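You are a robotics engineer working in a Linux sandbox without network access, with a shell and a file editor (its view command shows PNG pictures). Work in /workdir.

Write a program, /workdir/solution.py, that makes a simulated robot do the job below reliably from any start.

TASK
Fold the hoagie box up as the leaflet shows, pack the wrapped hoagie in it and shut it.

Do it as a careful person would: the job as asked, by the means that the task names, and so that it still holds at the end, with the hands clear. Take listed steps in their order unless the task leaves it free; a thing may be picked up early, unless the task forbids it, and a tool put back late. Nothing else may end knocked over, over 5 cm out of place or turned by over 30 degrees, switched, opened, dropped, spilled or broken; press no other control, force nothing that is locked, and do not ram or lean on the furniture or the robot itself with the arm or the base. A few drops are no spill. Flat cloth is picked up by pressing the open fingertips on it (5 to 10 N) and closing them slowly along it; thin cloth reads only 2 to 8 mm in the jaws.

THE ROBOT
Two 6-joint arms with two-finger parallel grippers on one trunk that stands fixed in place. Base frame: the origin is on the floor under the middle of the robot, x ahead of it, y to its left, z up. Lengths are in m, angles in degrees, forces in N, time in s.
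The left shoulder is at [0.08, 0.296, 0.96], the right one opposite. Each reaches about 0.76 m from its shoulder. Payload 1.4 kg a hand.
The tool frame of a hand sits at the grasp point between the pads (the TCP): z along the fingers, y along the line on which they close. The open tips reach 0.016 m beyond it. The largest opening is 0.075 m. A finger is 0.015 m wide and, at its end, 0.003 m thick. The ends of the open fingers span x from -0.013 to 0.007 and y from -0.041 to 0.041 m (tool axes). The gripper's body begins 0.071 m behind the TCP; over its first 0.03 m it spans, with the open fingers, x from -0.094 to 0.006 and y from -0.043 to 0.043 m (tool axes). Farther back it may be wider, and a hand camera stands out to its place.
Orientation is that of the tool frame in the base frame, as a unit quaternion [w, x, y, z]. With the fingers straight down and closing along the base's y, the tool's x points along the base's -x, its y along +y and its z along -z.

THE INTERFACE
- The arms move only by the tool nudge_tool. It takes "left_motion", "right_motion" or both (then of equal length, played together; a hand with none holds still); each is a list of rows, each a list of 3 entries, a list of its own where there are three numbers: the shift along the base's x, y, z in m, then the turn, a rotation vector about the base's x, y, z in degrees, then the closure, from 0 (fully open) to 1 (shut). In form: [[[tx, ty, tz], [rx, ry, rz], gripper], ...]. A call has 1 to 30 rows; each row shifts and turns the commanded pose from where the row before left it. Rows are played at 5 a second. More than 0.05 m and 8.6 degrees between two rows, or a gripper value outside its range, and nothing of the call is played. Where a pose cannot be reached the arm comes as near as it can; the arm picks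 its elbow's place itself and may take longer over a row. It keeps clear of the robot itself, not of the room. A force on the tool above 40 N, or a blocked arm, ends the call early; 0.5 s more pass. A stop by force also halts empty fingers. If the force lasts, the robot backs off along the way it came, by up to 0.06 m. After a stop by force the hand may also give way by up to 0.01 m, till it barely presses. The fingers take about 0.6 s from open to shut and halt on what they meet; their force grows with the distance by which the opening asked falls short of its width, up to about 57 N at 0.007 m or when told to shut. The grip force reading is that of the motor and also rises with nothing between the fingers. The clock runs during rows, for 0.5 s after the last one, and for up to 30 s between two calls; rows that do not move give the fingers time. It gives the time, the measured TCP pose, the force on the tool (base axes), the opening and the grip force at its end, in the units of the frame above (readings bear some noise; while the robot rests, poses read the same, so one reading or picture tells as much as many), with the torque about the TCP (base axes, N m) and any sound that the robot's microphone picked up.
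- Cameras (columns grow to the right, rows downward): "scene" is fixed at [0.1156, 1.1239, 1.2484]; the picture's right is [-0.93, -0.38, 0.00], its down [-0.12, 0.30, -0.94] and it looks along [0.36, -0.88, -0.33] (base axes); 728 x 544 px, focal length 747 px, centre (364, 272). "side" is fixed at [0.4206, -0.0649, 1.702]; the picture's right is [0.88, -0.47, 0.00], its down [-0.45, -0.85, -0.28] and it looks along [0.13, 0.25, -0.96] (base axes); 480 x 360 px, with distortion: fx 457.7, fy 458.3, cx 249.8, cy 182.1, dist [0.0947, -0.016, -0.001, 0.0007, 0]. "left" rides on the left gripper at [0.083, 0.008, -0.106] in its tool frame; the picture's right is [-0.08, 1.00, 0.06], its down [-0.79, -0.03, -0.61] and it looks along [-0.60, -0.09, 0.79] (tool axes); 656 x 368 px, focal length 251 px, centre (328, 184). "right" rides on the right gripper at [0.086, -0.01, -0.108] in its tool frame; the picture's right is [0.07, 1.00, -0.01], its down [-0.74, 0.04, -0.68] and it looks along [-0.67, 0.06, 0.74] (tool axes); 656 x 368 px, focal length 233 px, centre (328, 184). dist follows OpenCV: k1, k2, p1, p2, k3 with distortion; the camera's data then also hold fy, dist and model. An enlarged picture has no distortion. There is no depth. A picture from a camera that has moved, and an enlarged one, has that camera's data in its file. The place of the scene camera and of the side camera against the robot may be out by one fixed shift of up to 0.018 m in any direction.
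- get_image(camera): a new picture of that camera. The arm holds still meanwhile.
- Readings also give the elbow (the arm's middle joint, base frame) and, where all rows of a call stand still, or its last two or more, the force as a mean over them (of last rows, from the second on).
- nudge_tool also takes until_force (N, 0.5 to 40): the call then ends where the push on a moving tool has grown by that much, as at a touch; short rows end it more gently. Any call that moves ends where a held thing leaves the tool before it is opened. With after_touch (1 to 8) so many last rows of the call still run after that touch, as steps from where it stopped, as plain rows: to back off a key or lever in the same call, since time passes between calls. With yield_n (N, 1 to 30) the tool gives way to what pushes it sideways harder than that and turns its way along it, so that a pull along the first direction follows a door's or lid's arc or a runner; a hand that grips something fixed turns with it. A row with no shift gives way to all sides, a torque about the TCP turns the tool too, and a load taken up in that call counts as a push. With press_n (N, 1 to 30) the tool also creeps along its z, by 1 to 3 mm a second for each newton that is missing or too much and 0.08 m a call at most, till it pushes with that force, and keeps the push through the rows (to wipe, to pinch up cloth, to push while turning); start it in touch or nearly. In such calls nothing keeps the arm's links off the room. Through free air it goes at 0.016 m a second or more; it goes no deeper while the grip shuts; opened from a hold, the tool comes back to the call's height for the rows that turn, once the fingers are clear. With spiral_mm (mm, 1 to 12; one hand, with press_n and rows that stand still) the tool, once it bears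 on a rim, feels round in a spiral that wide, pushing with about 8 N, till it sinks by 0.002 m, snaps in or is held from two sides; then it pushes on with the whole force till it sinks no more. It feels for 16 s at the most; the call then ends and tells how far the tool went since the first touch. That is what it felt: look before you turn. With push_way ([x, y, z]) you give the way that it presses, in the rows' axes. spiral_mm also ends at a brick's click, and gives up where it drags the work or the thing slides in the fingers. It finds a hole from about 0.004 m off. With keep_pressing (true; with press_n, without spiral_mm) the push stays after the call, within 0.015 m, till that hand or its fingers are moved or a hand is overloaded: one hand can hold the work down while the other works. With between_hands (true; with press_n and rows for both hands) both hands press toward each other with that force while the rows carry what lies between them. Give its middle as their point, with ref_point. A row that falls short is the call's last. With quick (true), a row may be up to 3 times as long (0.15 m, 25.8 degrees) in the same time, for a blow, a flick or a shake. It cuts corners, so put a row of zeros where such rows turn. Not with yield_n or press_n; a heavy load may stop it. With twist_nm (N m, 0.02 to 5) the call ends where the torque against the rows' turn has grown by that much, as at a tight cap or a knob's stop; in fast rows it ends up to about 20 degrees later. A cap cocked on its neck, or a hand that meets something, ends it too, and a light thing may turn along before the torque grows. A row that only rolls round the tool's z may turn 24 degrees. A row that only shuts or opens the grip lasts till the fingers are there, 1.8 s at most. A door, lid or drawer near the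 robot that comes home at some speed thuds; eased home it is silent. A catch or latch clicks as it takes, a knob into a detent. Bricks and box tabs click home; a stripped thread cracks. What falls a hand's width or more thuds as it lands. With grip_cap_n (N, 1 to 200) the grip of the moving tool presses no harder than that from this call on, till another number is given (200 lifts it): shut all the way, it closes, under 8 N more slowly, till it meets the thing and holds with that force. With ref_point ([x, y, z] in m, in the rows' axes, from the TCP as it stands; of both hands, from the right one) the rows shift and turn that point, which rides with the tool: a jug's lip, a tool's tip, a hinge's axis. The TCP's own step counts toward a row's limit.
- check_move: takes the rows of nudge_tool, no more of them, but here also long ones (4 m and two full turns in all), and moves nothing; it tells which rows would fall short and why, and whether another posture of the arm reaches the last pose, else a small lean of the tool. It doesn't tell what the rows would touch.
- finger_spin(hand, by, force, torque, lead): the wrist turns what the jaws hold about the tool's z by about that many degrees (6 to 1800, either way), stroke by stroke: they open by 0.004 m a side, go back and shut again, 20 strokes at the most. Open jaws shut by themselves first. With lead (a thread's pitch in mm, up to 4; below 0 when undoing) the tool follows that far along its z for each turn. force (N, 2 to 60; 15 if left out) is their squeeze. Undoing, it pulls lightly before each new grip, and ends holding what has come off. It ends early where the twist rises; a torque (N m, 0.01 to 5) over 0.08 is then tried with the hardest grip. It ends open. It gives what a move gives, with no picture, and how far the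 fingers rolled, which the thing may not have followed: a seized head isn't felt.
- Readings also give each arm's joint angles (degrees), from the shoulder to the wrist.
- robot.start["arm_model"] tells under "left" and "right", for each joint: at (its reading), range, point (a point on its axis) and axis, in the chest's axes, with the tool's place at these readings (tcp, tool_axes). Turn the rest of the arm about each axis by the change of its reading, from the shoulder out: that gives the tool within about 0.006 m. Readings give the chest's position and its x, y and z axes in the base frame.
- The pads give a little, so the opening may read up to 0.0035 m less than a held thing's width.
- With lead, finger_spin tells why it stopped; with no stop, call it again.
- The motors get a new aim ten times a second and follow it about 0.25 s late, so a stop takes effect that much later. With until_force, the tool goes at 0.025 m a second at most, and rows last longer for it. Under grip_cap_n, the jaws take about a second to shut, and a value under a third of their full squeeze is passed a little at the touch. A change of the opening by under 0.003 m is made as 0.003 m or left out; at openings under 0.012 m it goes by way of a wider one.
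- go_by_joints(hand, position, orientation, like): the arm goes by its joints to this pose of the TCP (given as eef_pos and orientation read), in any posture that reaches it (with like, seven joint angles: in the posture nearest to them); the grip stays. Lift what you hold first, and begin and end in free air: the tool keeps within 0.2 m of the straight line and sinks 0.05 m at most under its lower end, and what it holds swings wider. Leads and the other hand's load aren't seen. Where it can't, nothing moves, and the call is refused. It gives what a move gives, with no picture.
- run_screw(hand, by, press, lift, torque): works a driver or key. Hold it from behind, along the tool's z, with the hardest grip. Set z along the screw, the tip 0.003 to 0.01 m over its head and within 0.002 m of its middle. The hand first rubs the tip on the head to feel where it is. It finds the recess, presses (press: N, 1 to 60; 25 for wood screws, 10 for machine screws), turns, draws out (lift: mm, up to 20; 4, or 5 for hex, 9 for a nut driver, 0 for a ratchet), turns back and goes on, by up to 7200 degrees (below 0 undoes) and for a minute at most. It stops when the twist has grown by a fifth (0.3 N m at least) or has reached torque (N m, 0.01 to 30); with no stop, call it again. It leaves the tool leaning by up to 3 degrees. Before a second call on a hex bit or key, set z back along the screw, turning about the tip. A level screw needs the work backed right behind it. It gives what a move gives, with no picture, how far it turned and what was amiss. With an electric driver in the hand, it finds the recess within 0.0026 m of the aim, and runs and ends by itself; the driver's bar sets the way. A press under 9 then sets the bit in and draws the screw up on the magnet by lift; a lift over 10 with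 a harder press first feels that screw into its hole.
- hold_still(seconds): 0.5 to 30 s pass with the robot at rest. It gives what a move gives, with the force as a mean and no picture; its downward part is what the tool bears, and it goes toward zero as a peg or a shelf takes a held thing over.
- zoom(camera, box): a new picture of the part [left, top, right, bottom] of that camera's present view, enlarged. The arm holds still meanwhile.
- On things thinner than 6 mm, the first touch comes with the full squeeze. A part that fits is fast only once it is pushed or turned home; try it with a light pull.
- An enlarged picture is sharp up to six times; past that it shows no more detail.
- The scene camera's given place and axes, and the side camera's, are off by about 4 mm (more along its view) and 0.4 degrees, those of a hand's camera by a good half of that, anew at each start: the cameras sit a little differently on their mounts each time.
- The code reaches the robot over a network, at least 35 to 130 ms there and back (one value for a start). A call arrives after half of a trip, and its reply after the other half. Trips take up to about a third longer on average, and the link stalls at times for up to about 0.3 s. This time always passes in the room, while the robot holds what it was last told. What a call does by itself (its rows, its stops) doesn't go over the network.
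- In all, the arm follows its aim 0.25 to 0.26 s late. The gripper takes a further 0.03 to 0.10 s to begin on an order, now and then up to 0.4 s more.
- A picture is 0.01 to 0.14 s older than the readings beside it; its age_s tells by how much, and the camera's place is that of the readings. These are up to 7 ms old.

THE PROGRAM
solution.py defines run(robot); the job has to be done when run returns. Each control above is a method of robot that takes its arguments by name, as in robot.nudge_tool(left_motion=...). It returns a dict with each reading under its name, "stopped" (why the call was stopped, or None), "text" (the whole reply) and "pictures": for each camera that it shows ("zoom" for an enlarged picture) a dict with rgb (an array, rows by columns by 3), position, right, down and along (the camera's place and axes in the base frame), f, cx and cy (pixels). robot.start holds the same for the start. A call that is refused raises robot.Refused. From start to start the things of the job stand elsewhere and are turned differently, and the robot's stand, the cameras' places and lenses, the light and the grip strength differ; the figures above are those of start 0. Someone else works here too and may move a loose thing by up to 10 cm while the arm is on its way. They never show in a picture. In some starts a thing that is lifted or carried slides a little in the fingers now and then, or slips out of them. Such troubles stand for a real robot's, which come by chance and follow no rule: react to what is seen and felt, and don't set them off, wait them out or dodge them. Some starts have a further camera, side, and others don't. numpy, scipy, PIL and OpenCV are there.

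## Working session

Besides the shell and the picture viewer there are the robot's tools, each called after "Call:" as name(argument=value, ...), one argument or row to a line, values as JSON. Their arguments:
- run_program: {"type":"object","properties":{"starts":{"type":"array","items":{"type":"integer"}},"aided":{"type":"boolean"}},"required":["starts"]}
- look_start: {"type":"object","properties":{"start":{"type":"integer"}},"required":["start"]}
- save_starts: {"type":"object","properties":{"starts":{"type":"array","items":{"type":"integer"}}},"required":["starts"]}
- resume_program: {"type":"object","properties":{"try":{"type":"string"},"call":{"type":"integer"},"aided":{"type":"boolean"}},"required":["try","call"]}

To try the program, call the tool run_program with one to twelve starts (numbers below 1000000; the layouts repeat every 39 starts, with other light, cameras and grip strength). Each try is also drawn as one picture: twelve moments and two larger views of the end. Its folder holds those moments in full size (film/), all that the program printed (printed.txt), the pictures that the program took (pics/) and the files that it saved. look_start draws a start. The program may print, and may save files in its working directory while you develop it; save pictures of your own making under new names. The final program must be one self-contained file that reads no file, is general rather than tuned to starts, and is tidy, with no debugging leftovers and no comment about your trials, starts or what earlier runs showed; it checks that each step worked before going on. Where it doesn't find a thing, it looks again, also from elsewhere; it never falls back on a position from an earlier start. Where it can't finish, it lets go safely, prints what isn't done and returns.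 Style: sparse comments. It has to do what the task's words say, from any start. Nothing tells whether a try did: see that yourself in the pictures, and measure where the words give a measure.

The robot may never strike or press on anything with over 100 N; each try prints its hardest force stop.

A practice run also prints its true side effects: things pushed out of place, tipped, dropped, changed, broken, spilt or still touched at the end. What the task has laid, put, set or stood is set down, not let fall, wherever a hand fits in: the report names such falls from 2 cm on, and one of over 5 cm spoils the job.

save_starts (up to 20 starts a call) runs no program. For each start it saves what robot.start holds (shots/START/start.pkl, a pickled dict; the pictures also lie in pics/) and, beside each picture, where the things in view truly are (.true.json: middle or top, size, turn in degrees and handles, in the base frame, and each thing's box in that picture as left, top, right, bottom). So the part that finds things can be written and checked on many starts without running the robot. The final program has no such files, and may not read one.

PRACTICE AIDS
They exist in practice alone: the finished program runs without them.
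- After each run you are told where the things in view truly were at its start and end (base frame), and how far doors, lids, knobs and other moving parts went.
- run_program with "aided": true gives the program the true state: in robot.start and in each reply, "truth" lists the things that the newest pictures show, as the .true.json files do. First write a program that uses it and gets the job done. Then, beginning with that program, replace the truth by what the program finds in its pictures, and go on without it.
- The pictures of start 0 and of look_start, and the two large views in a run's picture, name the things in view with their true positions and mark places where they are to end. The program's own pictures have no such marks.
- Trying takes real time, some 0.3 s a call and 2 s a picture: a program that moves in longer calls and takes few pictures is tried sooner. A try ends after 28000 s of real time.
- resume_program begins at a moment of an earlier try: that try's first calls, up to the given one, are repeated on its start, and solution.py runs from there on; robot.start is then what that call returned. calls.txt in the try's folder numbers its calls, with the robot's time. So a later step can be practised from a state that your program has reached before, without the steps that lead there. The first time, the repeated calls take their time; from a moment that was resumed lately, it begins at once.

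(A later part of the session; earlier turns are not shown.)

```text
truly, at the start (base frame, m): hoagie box middle [0.399, 0.145, 0.746], turned -78.0 degrees; wrapped hoagie middle [0.574, -0.094, 0.767], turned 10.0 degrees; hoagie box inside top [0.403, 0.146, 0.747], turned -78.0 degrees; hoagie box front wall middle [0.318, 0.129, 0.746], turned to -0.0 degrees (shut 90.0, open 0.0); hoagie box left front ear middle [0.292, 0.261, 0.746], turned to -0.0 degrees (shut 90.0, open 0.0); hoagie box left outer wall middle [0.369, 0.289, 0.746], turned to -0.0 degrees (shut 90.0, open 0.0); hoagie box left wall top middle [0.362, 0.322, 0.746], turned to 0.0 degrees (shut 90.0, open 0.0); hoagie box right front ear middle [0.347, -0.004, 0.746], turned to -0.0 degrees (shut 90.0, open 0.0); hoagie box back wall middle [0.48, 0.162, 0.746], turned to -0.0 degrees (shut 90.0, open 0.0); hoagie box left inner wall middle [0.356, 0.355, 0.746], turned to 0.0 degrees (shut 90.0, open 0.0); hoagie box left back ear middle [0.451, 0.295, 0.746], turned to 0.0 degrees (shut 90.0, open 0.0); hoagie box right outer wall middle [0.429, 0.002, 0.746], turned to 0.0 degrees (shut 90.0, open 0.0); hoagie box right wall top middle [0.436, -0.031, 0.746], turned to 0.0 degrees (shut 90.0, open 0.0); hoagie box right back ear middle [0.506, 0.029, 0.746], turned to 0.0 degrees (shut 90.0, open 0.0); hoagie box lid middle [0.56, 0.179, 0.746], turned to -0.0 degrees (shut 90.0, open 0.0); hoagie box right inner wall middle [0.442, -0.064, 0.746], turned to 0.0 degrees (shut 90.0, open 0.0)
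truly, at the end (base frame, m): hoagie box middle [0.404, 0.002, 0.746], turned -87.0 degrees; wrapped hoagie middle [0.406, 0.003, 0.77], turned 93.0 degrees; hoagie box inside top [0.408, 0.002, 0.747], turned -87.0 degrees; hoagie box right wall top middle [0.411, -0.11, 0.808], turned to 81.0 degrees (shut 90.0, open 0.0); hoagie box left wall top middle [0.397, 0.115, 0.808], turned to 80.6 degrees (shut 90.0, open 0.0); hoagie box right outer wall middle [0.411, -0.114, 0.777], turned to 89.6 degrees (shut 90.0, open 0.0); hoagie box right front ear middle [0.381, -0.112, 0.775], turned to 89.5 degrees (shut 90.0, open 0.0); hoagie box right inner wall middle [0.411, -0.106, 0.778], turned to 98.2 degrees (shut 90.0, open 0.0); hoagie box right lid wing middle [0.412, -0.1, 0.782], turned to 96.0 degrees (shut 90.0, open 0.0); hoagie box left outer wall middle [0.397, 0.118, 0.777], turned to 89.6 degrees (shut 90.0, open 0.0); hoagie box left front ear middle [0.368, 0.113, 0.775], turned to 89.5 degrees (shut 90.0, open 0.0); hoagie box right back ear middle [0.44, -0.108, 0.775], turned to 89.5 degrees (shut 90.0, open 0.0); hoagie box left inner wall middle [0.398, 0.111, 0.778], turned to 98.6 degrees (shut 90.0, open 0.0); hoagie box left lid wing middle [0.399, 0.105, 0.782], turned to 94.1 degrees (shut 90.0, open 0.0); hoagie box left back ear middle [0.426, 0.116, 0.775], turned to 89.5 degrees (shut 90.0, open 0.0); hoagie box lid middle [0.405, 0.002, 0.805], turned to 91.5 degrees (shut 90.0, open 0.0)
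truly, parts that move: hoagie box front wall turns from 90 (shut) to 0 (open) degrees: -0 at the start, -6.1 to 106.6 on the way, 89.3 at the end; hoagie box left front ear turns from 90 (shut) to 0 (open) degrees: -0 at the start, -0 to 146.9 on the way, 89.5 at the end; hoagie box left outer wall turns from 90 (shut) to 0 (open) degrees: -0 at the start, -4.5 to 90.1 on the way, 89.6 at the end; hoagie box left wall top turns from 90 (shut) to 0 (open) degrees: 0 at the start, -0.8 to 84.4 on the way, 80.6 at the end; hoagie box right front ear turns from 90 (shut) to 0 (open) degrees: -0 at the start, -0 to 148.2 on the way, 89.5 at the end; hoagie box back wall turns from 90 (shut) to 0 (open) degrees: -0 at the start, -0.3 to 160.6 on the way, 91.1 at the end; hoagie box left inner wall turns from 90 (shut) to 0 (open) degrees: 0 at the start, 0 to 110 on the way, 98.6 at the end; hoagie box left back ear turns from 90 (shut) to 0 (open) degrees: 0 at the start, -76.2 to 144 on the way, 89.5 at the end
The box is folded, packed and shut.

start 288: the program ran to its end; ended at 772 s after 570 calls; force stops 0; side effects: none; picture: runs/109_start288/film.png
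truly, at the start (base frame, m): hoagie box middle [0.48, 0.209, 0.745], turned -72.0 degrees; wrapped hoagie middle [0.723, -0.003, 0.766], turned -5.0 degrees; hoagie box inside top [0.484, 0.21, 0.747], turned -72.0 degrees; hoagie box left front ear middle [0.361, 0.313, 0.745], turned to -0.0 degrees (shut 90.0, open 0.0); hoagie box front wall middle [0.401, 0.184, 0.745], turned to -0.0 degrees (shut 90.0, open 0.0); hoagie box left outer wall middle [0.435, 0.348, 0.745], turned to -0.0 degrees (shut 90.0, open 0.0); hoagie box left wall top middle [0.425, 0.381, 0.745], turned to 0.0 degrees (shut 90.0, open 0.0); hoagie box left inner wall middle [0.415, 0.412, 0.745], turned to 0.0 degrees (shut 90.0, open 0.0); hoagie box left back ear middle [0.516, 0.363, 0.745], turned to 0.0 degrees (shut 90.0, open 0.0); hoagie box back wall middle [0.559, 0.234, 0.745], turned to -0.0 degrees (shut 90.0, open 0.0); hoagie box right front ear middle [0.444, 0.055, 0.745], turned to -0.0 degrees (shut 90.0, open 0.0); hoagie box right outer wall middle [0.525, 0.069, 0.745], turned to -0.0 degrees (shut 90.0, open 0.0); hoagie box left lid wing middle [0.598, 0.38, 0.745], turned to 0.0 degrees (shut 90.0, open 0.0); hoagie box lid middle [0.637, 0.259, 0.745], turned to -0.0 degrees (shut 90.0, open 0.0); hoagie box right wall top middle [0.535, 0.037, 0.745], turned to 0.0 degrees (shut 90.0, open 0.0); hoagie box right back ear middle [0.599, 0.105, 0.745], turned to 0.0 degrees (shut 90.0, open 0.0)
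truly, at the end (base frame, m): hoagie box middle [0.403, 0.004, 0.745], turned -88.0 degrees; wrapped hoagie middle [0.405, 0.002, 0.769], turned 89.0 degrees; hoagie box inside top [0.407, 0.004, 0.747], turned -88.0 degrees; hoagie box right wall top middle [0.406, -0.109, 0.807], turned to 80.2 degrees (shut 90.0, open 0.0); hoagie box left wall top middle [0.4, 0.116, 0.807], turned to 80.3 degrees (shut 90.0, open 0.0); hoagie box right front ear middle [0.376, -0.11, 0.774], turned to 89.5 degrees (shut 90.0, open 0.0); hoagie box right outer wall middle [0.406, -0.112, 0.776], turned to 89.6 degrees (shut 90.0, open 0.0); hoagie box right inner wall middle [0.406, -0.105, 0.777], turned to 99.0 degrees (shut 90.0, open 0.0); hoagie box left outer wall middle [0.4, 0.12, 0.776], turned to 89.6 degrees (shut 90.0, open 0.0); hoagie box left front ear middle [0.37, 0.116, 0.774], turned to 89.5 degrees (shut 90.0, open 0.0); hoagie box right lid wing middle [0.407, -0.1, 0.781], turned to 92.9 degrees (shut 90.0, open 0.0); hoagie box left inner wall middle [0.4, 0.113, 0.777], turned to 98.9 degrees (shut 90.0, open 0.0); hoagie box left lid wing middle [0.402, 0.105, 0.782], turned to 99.0 degrees (shut 90.0, open 0.0); hoagie box right back ear middle [0.435, -0.108, 0.774], turned to 89.5 degrees (shut 90.0, open 0.0); hoagie box left back ear middle [0.429, 0.117, 0.774], turned to 89.5 degrees (shut 90.0, open 0.0); hoagie box lid middle [0.403, 0.004, 0.804], turned to 91.5 degrees (shut 90.0, open 0.0)
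truly, parts that move: hoagie box left front ear turns from 90 (shut) to 0 (open) degrees: -0 at the start, -0 to 145.8 on the way, 89.5 at the end; hoagie box front wall turns from 90 (shut) to 0 (open) degrees: -0 at the start, -7.9 to 108.4 on the way, 89.3 at the end; hoagie box left outer wall turns from 90 (shut) to 0 (open) degrees: -0 at the start, -5.6 to 90 on the way, 89.6 at the end; hoagie box left wall top turns from 90 (shut) to 0 (open) degrees: 0 at the start, -0.9 to 83.5 on the way, 80.3 at the end; hoagie box left inner wall turns from 90 (shut) to 0 (open) degrees: 0 at the start, 0 to 109 on the way, 98.9 at the end; hoagie box left back ear turns from 90 (shut) to 0 (open) degrees: 0 at the start, -76.1 to 153.3 on the way, 89.5 at the end; hoagie box back wall turns from 90 (shut) to 0 (open) degrees: -0 at the start, -0.7 to 160.3 on the way, 91.1 at the end; hoagie box right front ear turns from 90 (shut) to 0 (open) degrees: -0 at the start, -0 to 143.2 on the way, 89.5 at the end
The box is folded, packed and shut.

start 289: the program ran to its end; ended at 692 s after 550 calls; force stops 0; side effects: none; picture: runs/109_start289/film.png
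truly, at the start (base frame, m): hoagie box middle [0.368, 0.145, 0.738], turned -83.0 degrees; wrapped hoagie middle [0.571, -0.091, 0.759], turned -8.0 degrees; hoagie box inside top [0.372, 0.146, 0.74], turned -83.0 degrees; hoagie box front wall middle [0.286, 0.135, 0.738], turned to -0.0 degrees (shut 90.0, open 0.0); hoagie box left front ear middle [0.27, 0.27, 0.738], turned to -0.0 degrees (shut 90.0, open 0.0); hoagie box left outer wall middle [0.35, 0.291, 0.738], turned to -0.0 degrees (shut 90.0, open 0.0); hoagie box back wall middle [0.451, 0.156, 0.738], turned to -0.0 degrees (shut 90.0, open 0.0); hoagie box right front ear middle [0.304, 0.001, 0.738], turned to -0.0 degrees (shut 90.0, open 0.0); hoagie box left wall top middle [0.346, 0.324, 0.738], turned to 0.0 degrees (shut 90.0, open 0.0); hoagie box left back ear middle [0.432, 0.29, 0.738], turned to 0.0 degrees (shut 90.0, open 0.0); hoagie box right outer wall middle [0.387, 0.0, 0.738], turned to 0.0 degrees (shut 90.0, open 0.0); hoagie box left inner wall middle [0.342, 0.357, 0.738], turned to 0.0 degrees (shut 90.0, open 0.0); hoagie box right wall top middle [0.391, -0.033, 0.738], turned to 0.0 degrees (shut 90.0, open 0.0); hoagie box right back ear middle [0.466, 0.021, 0.738], turned to 0.0 degrees (shut 90.0, open 0.0); hoagie box lid middle [0.532, 0.166, 0.738], turned to -0.0 degrees (shut 90.0, open 0.0); hoagie box right inner wall middle [0.395, -0.066, 0.738], turned to 0.0 degrees (shut 90.0, open 0.0)
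truly, at the end (base frame, m): hoagie box middle [0.395, 0.007, 0.738], turned -87.0 degrees; wrapped hoagie middle [0.394, 0.005, 0.763], turned 91.0 degrees; hoagie box inside top [0.399, 0.007, 0.74], turned -87.0 degrees; hoagie box right wall top middle [0.401, -0.106, 0.8], turned to 80.7 degrees (shut 90.0, open 0.0); hoagie box left wall top middle [0.389, 0.119, 0.8], turned to 80.3 degrees (shut 90.0, open 0.0); hoagie box right outer wall middle [0.402, -0.109, 0.769], turned to 89.6 degrees (shut 90.0, open 0.0); hoagie box left outer wall middle [0.389, 0.123, 0.769], turned to 89.6 degrees (shut 90.0, open 0.0); hoagie box right front ear middle [0.372, -0.107, 0.768], turned to 89.5 degrees (shut 90.0, open 0.0); hoagie box left front ear middle [0.359, 0.118, 0.768], turned to 89.5 degrees (shut 90.0, open 0.0); hoagie box right inner wall middle [0.401, -0.102, 0.771], turned to 98.5 degrees (shut 90.0, open 0.0); hoagie box left inner wall middle [0.389, 0.116, 0.771], turned to 98.9 degrees (shut 90.0, open 0.0); hoagie box right lid wing middle [0.402, -0.095, 0.775], turned to 96.0 degrees (shut 90.0, open 0.0); hoagie box left lid wing middle [0.391, 0.108, 0.775], turned to 98.5 degrees (shut 90.0, open 0.0); hoagie box right back ear middle [0.43, -0.104, 0.767], turned to 89.5 degrees (shut 90.0, open 0.0); hoagie box left back ear middle [0.418, 0.121, 0.767], turned to 89.5 degrees (shut 90.0, open 0.0); hoagie box lid middle [0.396, 0.007, 0.797], turned to 91.5 degrees (shut 90.0, open 0.0)
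truly, parts that move: hoagie box front wall turns from 90 (shut) to 0 (open) degrees: -0 at the start, -5.8 to 108 on the way, 89.3 at the end; hoagie box left front ear turns from 90 (shut) to 0 (open) degrees: -0 at the start, -0 to 147.3 on the way, 89.5 at the end; hoagie box left outer wall turns from 90 (shut) to 0 (open) degrees: -0 at the start, -6.1 to 90 on the way, 89.6 at the end; hoagie box back wall turns from 90 (shut) to 0 (open) degrees: -0 at the start, -0.4 to 160.8 on the way, 91.1 at the end; hoagie box right front ear turns from 90 (shut) to 0 (open) degrees: -0 at the start, -0 to 152.7 on the way, 89.5 at the end; hoagie box left wall top turns from 90 (shut) to 0 (open) degrees: 0 at the start, -0.6 to 84.9 on the way, 80.3 at the end; hoagie box left back ear turns from 90 (shut) to 0 (open) degrees: 0 at the start, -77.6 to 147.9 on the way, 89.5 at the end; hoagie box right outer wall turns from 90 (shut) to 0 (open) degrees: 0 at the start, -3.9 to 89.9 on the way, 89.6 at the end
The box is folded, packed and shut.

start 290: the program ran to its end; ended at 784 s after 614 calls; force stops 0; side effects: none; picture: runs/109_start290/film.png
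truly, at the start (base frame, m): hoagie box middle [0.452, 0.068, 0.746], turned -99.0 degrees; wrapped hoagie middle [0.529, -0.231, 0.767], turned -20.0 degrees; hoagie box inside top [0.456, 0.067, 0.747], turned -99.0 degrees; hoagie box left front ear middle [0.394, 0.215, 0.746], turned to -0.0 degrees (shut 90.0, open 0.0); hoagie box front wall middle [0.37, 0.082, 0.746], turned to -0.0 degrees (shut 90.0, open 0.0); hoagie box left outer wall middle [0.476, 0.213, 0.746], turned to -0.0 degrees (shut 90.0, open 0.0); hoagie box left wall top middle [0.481, 0.246, 0.746], turned to 0.0 degrees (shut 90.0, open 0.0); hoagie box left inner wall middle [0.487, 0.279, 0.746], turned to 0.0 degrees (shut 90.0, open 0.0); hoagie box left back ear middle [0.555, 0.189, 0.746], turned to 0.0 degrees (shut 90.0, open 0.0); hoagie box back wall middle [0.534, 0.055, 0.746], turned to -0.0 degrees (shut 90.0, open 0.0); hoagie box right front ear middle [0.35, -0.052, 0.746], turned to -0.0 degrees (shut 90.0, open 0.0); hoagie box right outer wall middle [0.428, -0.076, 0.746], turned to 0.0 degrees (shut 90.0, open 0.0); hoagie box left lid wing middle [0.635, 0.166, 0.746], turned to 0.0 degrees (shut 90.0, open 0.0); hoagie box right wall top middle [0.423, -0.11, 0.746], turned to 0.0 degrees (shut 90.0, open 0.0); hoagie box lid middle [0.614, 0.041, 0.746], turned to -0.0 degrees (shut 90.0, open 0.0); hoagie box right back ear middle [0.511, -0.079, 0.746], turned to 0.0 degrees (shut 90.0, open 0.0)
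truly, at the end (base frame, m): hoagie box middle [0.398, 0.004, 0.746], turned -88.0 degrees; wrapped hoagie middle [0.398, 0.004, 0.77], turned 90.0 degrees; hoagie box inside top [0.402, 0.004, 0.747], turned -88.0 degrees; hoagie box right wall top middle [0.402, -0.109, 0.808], turned to 80.7 degrees (shut 90.0, open 0.0); hoagie box left wall top middle [0.393, 0.116, 0.807], turned to 80.8 degrees (shut 90.0, open 0.0); hoagie box right outer wall middle [0.402, -0.112, 0.777], turned to 89.6 degrees (shut 90.0, open 0.0); hoagie box right front ear middle [0.372, -0.11, 0.775], turned to 89.5 degrees (shut 90.0, open 0.0); hoagie box left outer wall middle [0.393, 0.12, 0.777], turned to 89.6 degrees (shut 90.0, open 0.0); hoagie box left front ear middle [0.364, 0.115, 0.775], turned to 89.5 degrees (shut 90.0, open 0.0); hoagie box right inner wall middle [0.402, -0.105, 0.778], turned to 98.6 degrees (shut 90.0, open 0.0); hoagie box right lid wing middle [0.403, -0.098, 0.782], turned to 95.5 degrees (shut 90.0, open 0.0); hoagie box left inner wall middle [0.394, 0.113, 0.778], turned to 98.4 degrees (shut 90.0, open 0.0); hoagie box left lid wing middle [0.395, 0.105, 0.783], turned to 98.0 degrees (shut 90.0, open 0.0); hoagie box right back ear middle [0.431, -0.108, 0.775], turned to 89.5 degrees (shut 90.0, open 0.0); hoagie box left back ear middle [0.422, 0.117, 0.775], turned to 89.5 degrees (shut 90.0, open 0.0); hoagie box lid middle [0.398, 0.004, 0.805], turned to 91.5 degrees (shut 90.0, open 0.0)
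truly, parts that move: hoagie box left front ear turns from 90 (shut) to 0 (open) degrees: -0 at the start, -0 to 149.6 on the way, 89.5 at the end; hoagie box front wall turns from 90 (shut) to 0 (open) degrees: -0 at the start, -6.1 to 106.8 on the way, 89.3 at the end; hoagie box left outer wall turns from 90 (shut) to 0 (open) degrees: -0 at the start, -5.9 to 90.3 on the way, 89.6 at the end; hoagie box left wall top turns from 90 (shut) to 0 (open) degrees: 0 at the start, -2.9 to 85.3 on the way, 80.8 at the end; hoagie box left inner wall turns from 90 (shut) to 0 (open) degrees: 0 at the start, 0 to 106.1 on the way, 98.4 at the end; hoagie box left back ear turns from 90 (shut) to 0 (open) degrees: 0 at the start, -77.2 to 145.5 on the way, 89.5 at the end; hoagie box back wall turns from 90 (shut) to 0 (open) degrees: -0 at the start, -2 to 160.7 on the way, 91.1 at the end; hoagie box right front ear turns from 90 (shut) to 0 (open) degrees: -0 at the start, -0 to 151 on the way, 89.5 at the end
The box is folded, packed and shut.
```

```bash
cd /workdir && ls runs/109_start274 runs/109_start274/film; ls runs/109_start274/pics | tail -12; for d in runs/109_start*; do echo $d $(cat $d/printed.txt | tr '\n' ' ') $(ls $d/pics | grep -c side); done; tail -5 runs/109_start274/calls.txt; grep -il "thud\|slip\|left the\|leaves" runs/109_start*/calls.txt
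```

```text
runs/109_start274:
calls.txt
film
film.png
pics
printed.txt
solution.py

runs/109_start274/film:
00_0s.png
01_32s.png
02_57s.png
03_92s.png
04_115s.png
05_170s.png
06_217s.png
07_304s.png
08_377s.png
09_519s.png
10_607s.png
11_698s.png
584_left.json
584_left.png
585_right.json
585_right.png
586_zoom.json
586_zoom.png
593_left.json
593_left.png
594_right.json
594_right.png
595_zoom.json
595_zoom.png
runs/109_start274 The box is folded, packed and shut. 2
runs/109_start276 The box is folded, packed and shut. 2
runs/109_start278 The box is folded, packed and shut. 2
runs/109_start279 The box is folded, packed and shut. 2
runs/109_start280 The box is folded, packed and shut. 2
runs/109_start282 The box is folded, packed and shut. 2
runs/109_start284 The box is folded, packed and shut. 2
runs/109_start286 The box is folded, packed and shut. 2
runs/109_start287 The box is folded, packed and shut. 2
runs/109_start288 The box is folded, packed and shut. 2
runs/109_start289 The box is folded, packed and shut. 2
runs/109_start290 The box is folded, packed and shut. 2
542 693.8 s nudge_tool
543 693.9 s get_image
544 694.0 s get_image
545 694.1 s zoom
546 698.5 s nudge_tool
```

View /workdir/runs/109_start290/film.png

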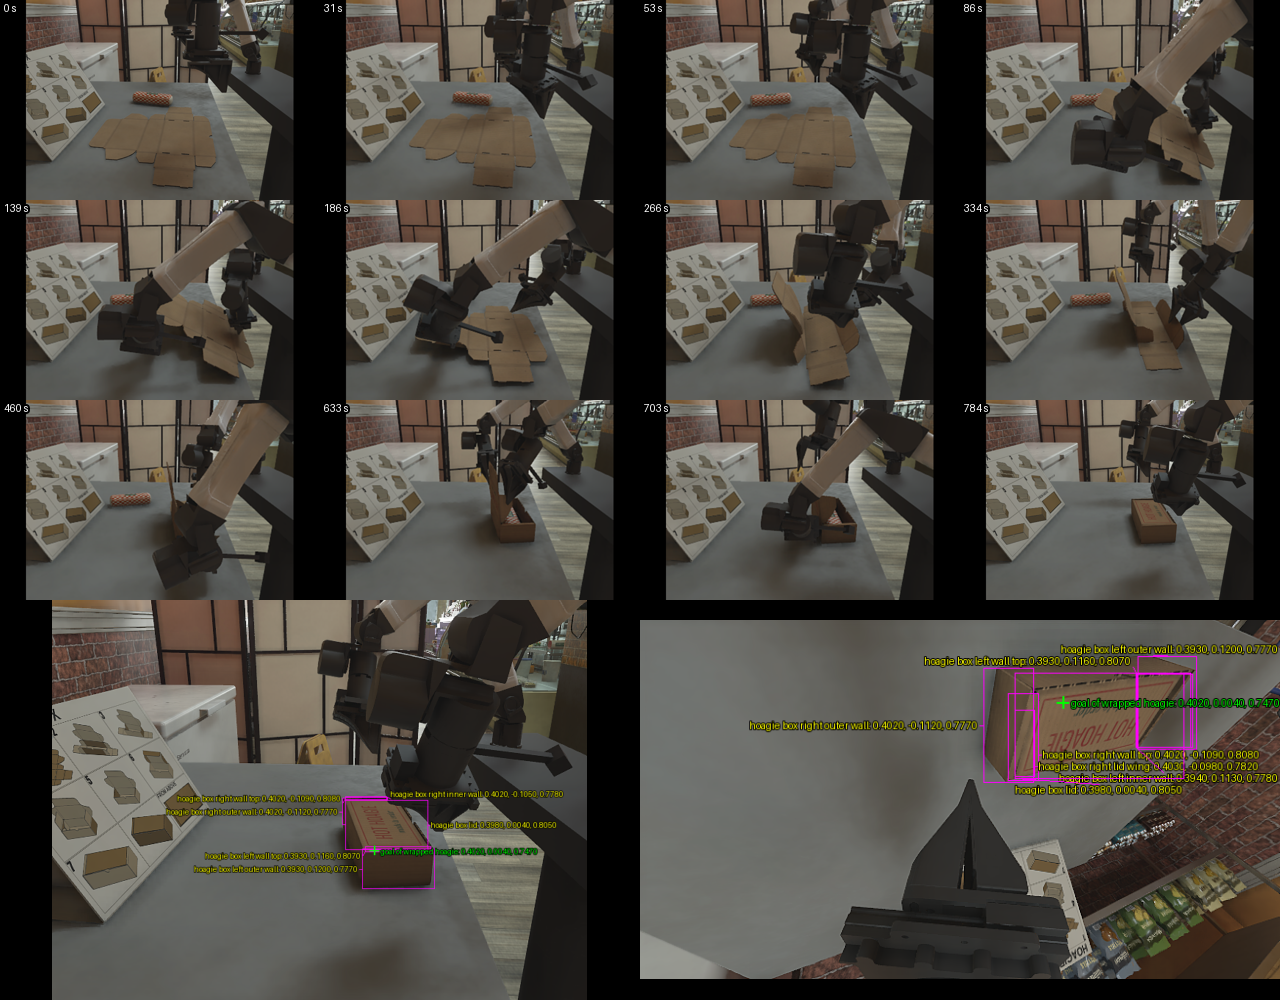

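```bash
cd /workdir && python - <<'E'
import glob,os
from PIL import Image,ImageDraw,ImageOps
ds=sorted(glob.glob('runs/109_start*'))
for k in range(2):
    M=Image.new('RGB',(3*520,6*292))
    for i,d in enumerate(ds[6*k:6*k+6]):
        for j,c in enumerate(['left','right','zoom']):
            f=sorted(glob.glob(f'{d}/pics/*_{c}.png'))[-1]
            im=ImageOps.autocontrast(Image.open(f).convert('RGB'),cutoff=0.5,preserve_tone=True)
            im.thumbnail((520,292))
            ImageDraw.Draw(im).text((4,4),d[-3:]+' '+os.path.basename(f),fill='yellow')
            M.paste(im,(520*j,292*i))
    M.save(f'/tmp/end109_{k}.png')
E
grep -n "def \|^STEPS" src/e_job.py
```

```text
11:def find_blank(rig):
27:def find_edge(rig):
33:def survey(rig):
49:def edge_x(rig, y):
53:def bending_spot(rig):
57:def work_spot(rig):
63:def see_hoagie(rig, about):
73:def seek_hoagie(rig, about=None):
84:def hoagie_grasp(rig, spot):
96:def close_gently(rig, firm):
108:def take_hoagie(rig, spot, gap=75, ahead=None):
131:def leave_hoagie(rig, gap=72):
137:def slide_hoagie(rig, spot, *goals):
145:def clear_the_way(rig):
159:def drag(rig, goal):
186:def moved_to(spot, spread=10):
190:def slide_to_edge(rig):
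200:def wing_grip(spin, bend):
205:def back_turned(pose, angle):
209:def take_blank(rig):
242:def lid_push(angle, moment=0, r=92, v=98, spin=22, gap=None):
250:def hard_push(angle, moment=0):
257:def hold_base(rig):
262:def start_back_wall(rig):
282:def fold_back_wall(rig):
318:def front_grip(rig, s, pitch, changes=()):
323:def holding(rig, s, push=22, front=88, roll=0, pitch=0):
332:def rock_back(rig):
334:    def finger(angle, r, v=0):
354:def stop_rocking(rig):
359:def take_front(rig, s):
399:def leave_front(rig):
409:def hold_with(rig, s):
419:def fold_ear(rig, s, name):
423:    def at(inward, out, R, push=(0, 0), z=32):
445:def flatten_wing(rig, s):
447:    def grip(bend, gap=0):
467:def spoke(angle):
471:def side_grip(angle, gap=0, moment=0):
476:def side_push(outer, inner=0, moment=150, r=40):
485:def start_side_wall(rig, s):
513:def right_back_wall(rig, s):
523:def side_cradle(outer, lean, gap=74):
529:def roll_side_wall(rig, s):
544:def side_shape(s, *angles, spread=3):
548:def lock_side_wall(rig, s):
575:def fold_side_wall(rig, s):
591:def fold_back_ear(rig, s):
608:def bring_back(rig):
615:def wrapper_end(rig):
622:def carried(grasp, u, v, z):
626:def lift_in(rig, grasp):
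640:def pack(rig):
674:def lid_turned(pose, angle):
678:def wing_pinch(bend, gap=0):
683:def wing_jaws(v, before, gap, push=(0, 0)):
688:def bend_wing(rig, s):
696:def squeeze_wings(rig, holds):
704:def fold_wings(rig):
731:def tuck_pinch(lid, tuck, gap=0, along=32, v=5):
736:def fold_tuck(rig):
757:def lid_press(angle, moment=0, r=68, gap=70):
765:def corner_jaws(lid, tuck, gap, push=(0, 0), clear=4.5, along=38):
773:def look_at_lid(rig, lid, tuck, spread=7):
778:def tucked(rig):
782:def draw_lid(rig, along, over):
794:def let_go_of_lid(rig):
801:def jaw_tip(rig, which):
807:def shove_back(rig):
818:def tuck_in(rig):
846:def push_lid_down(rig):
858:def shut_lid(rig):
884:STEPS = [('finding the box', 0, survey),
900:def let_go(rig):
912:def perform(rig, holder, step, *args):
927:def run(robot):
```

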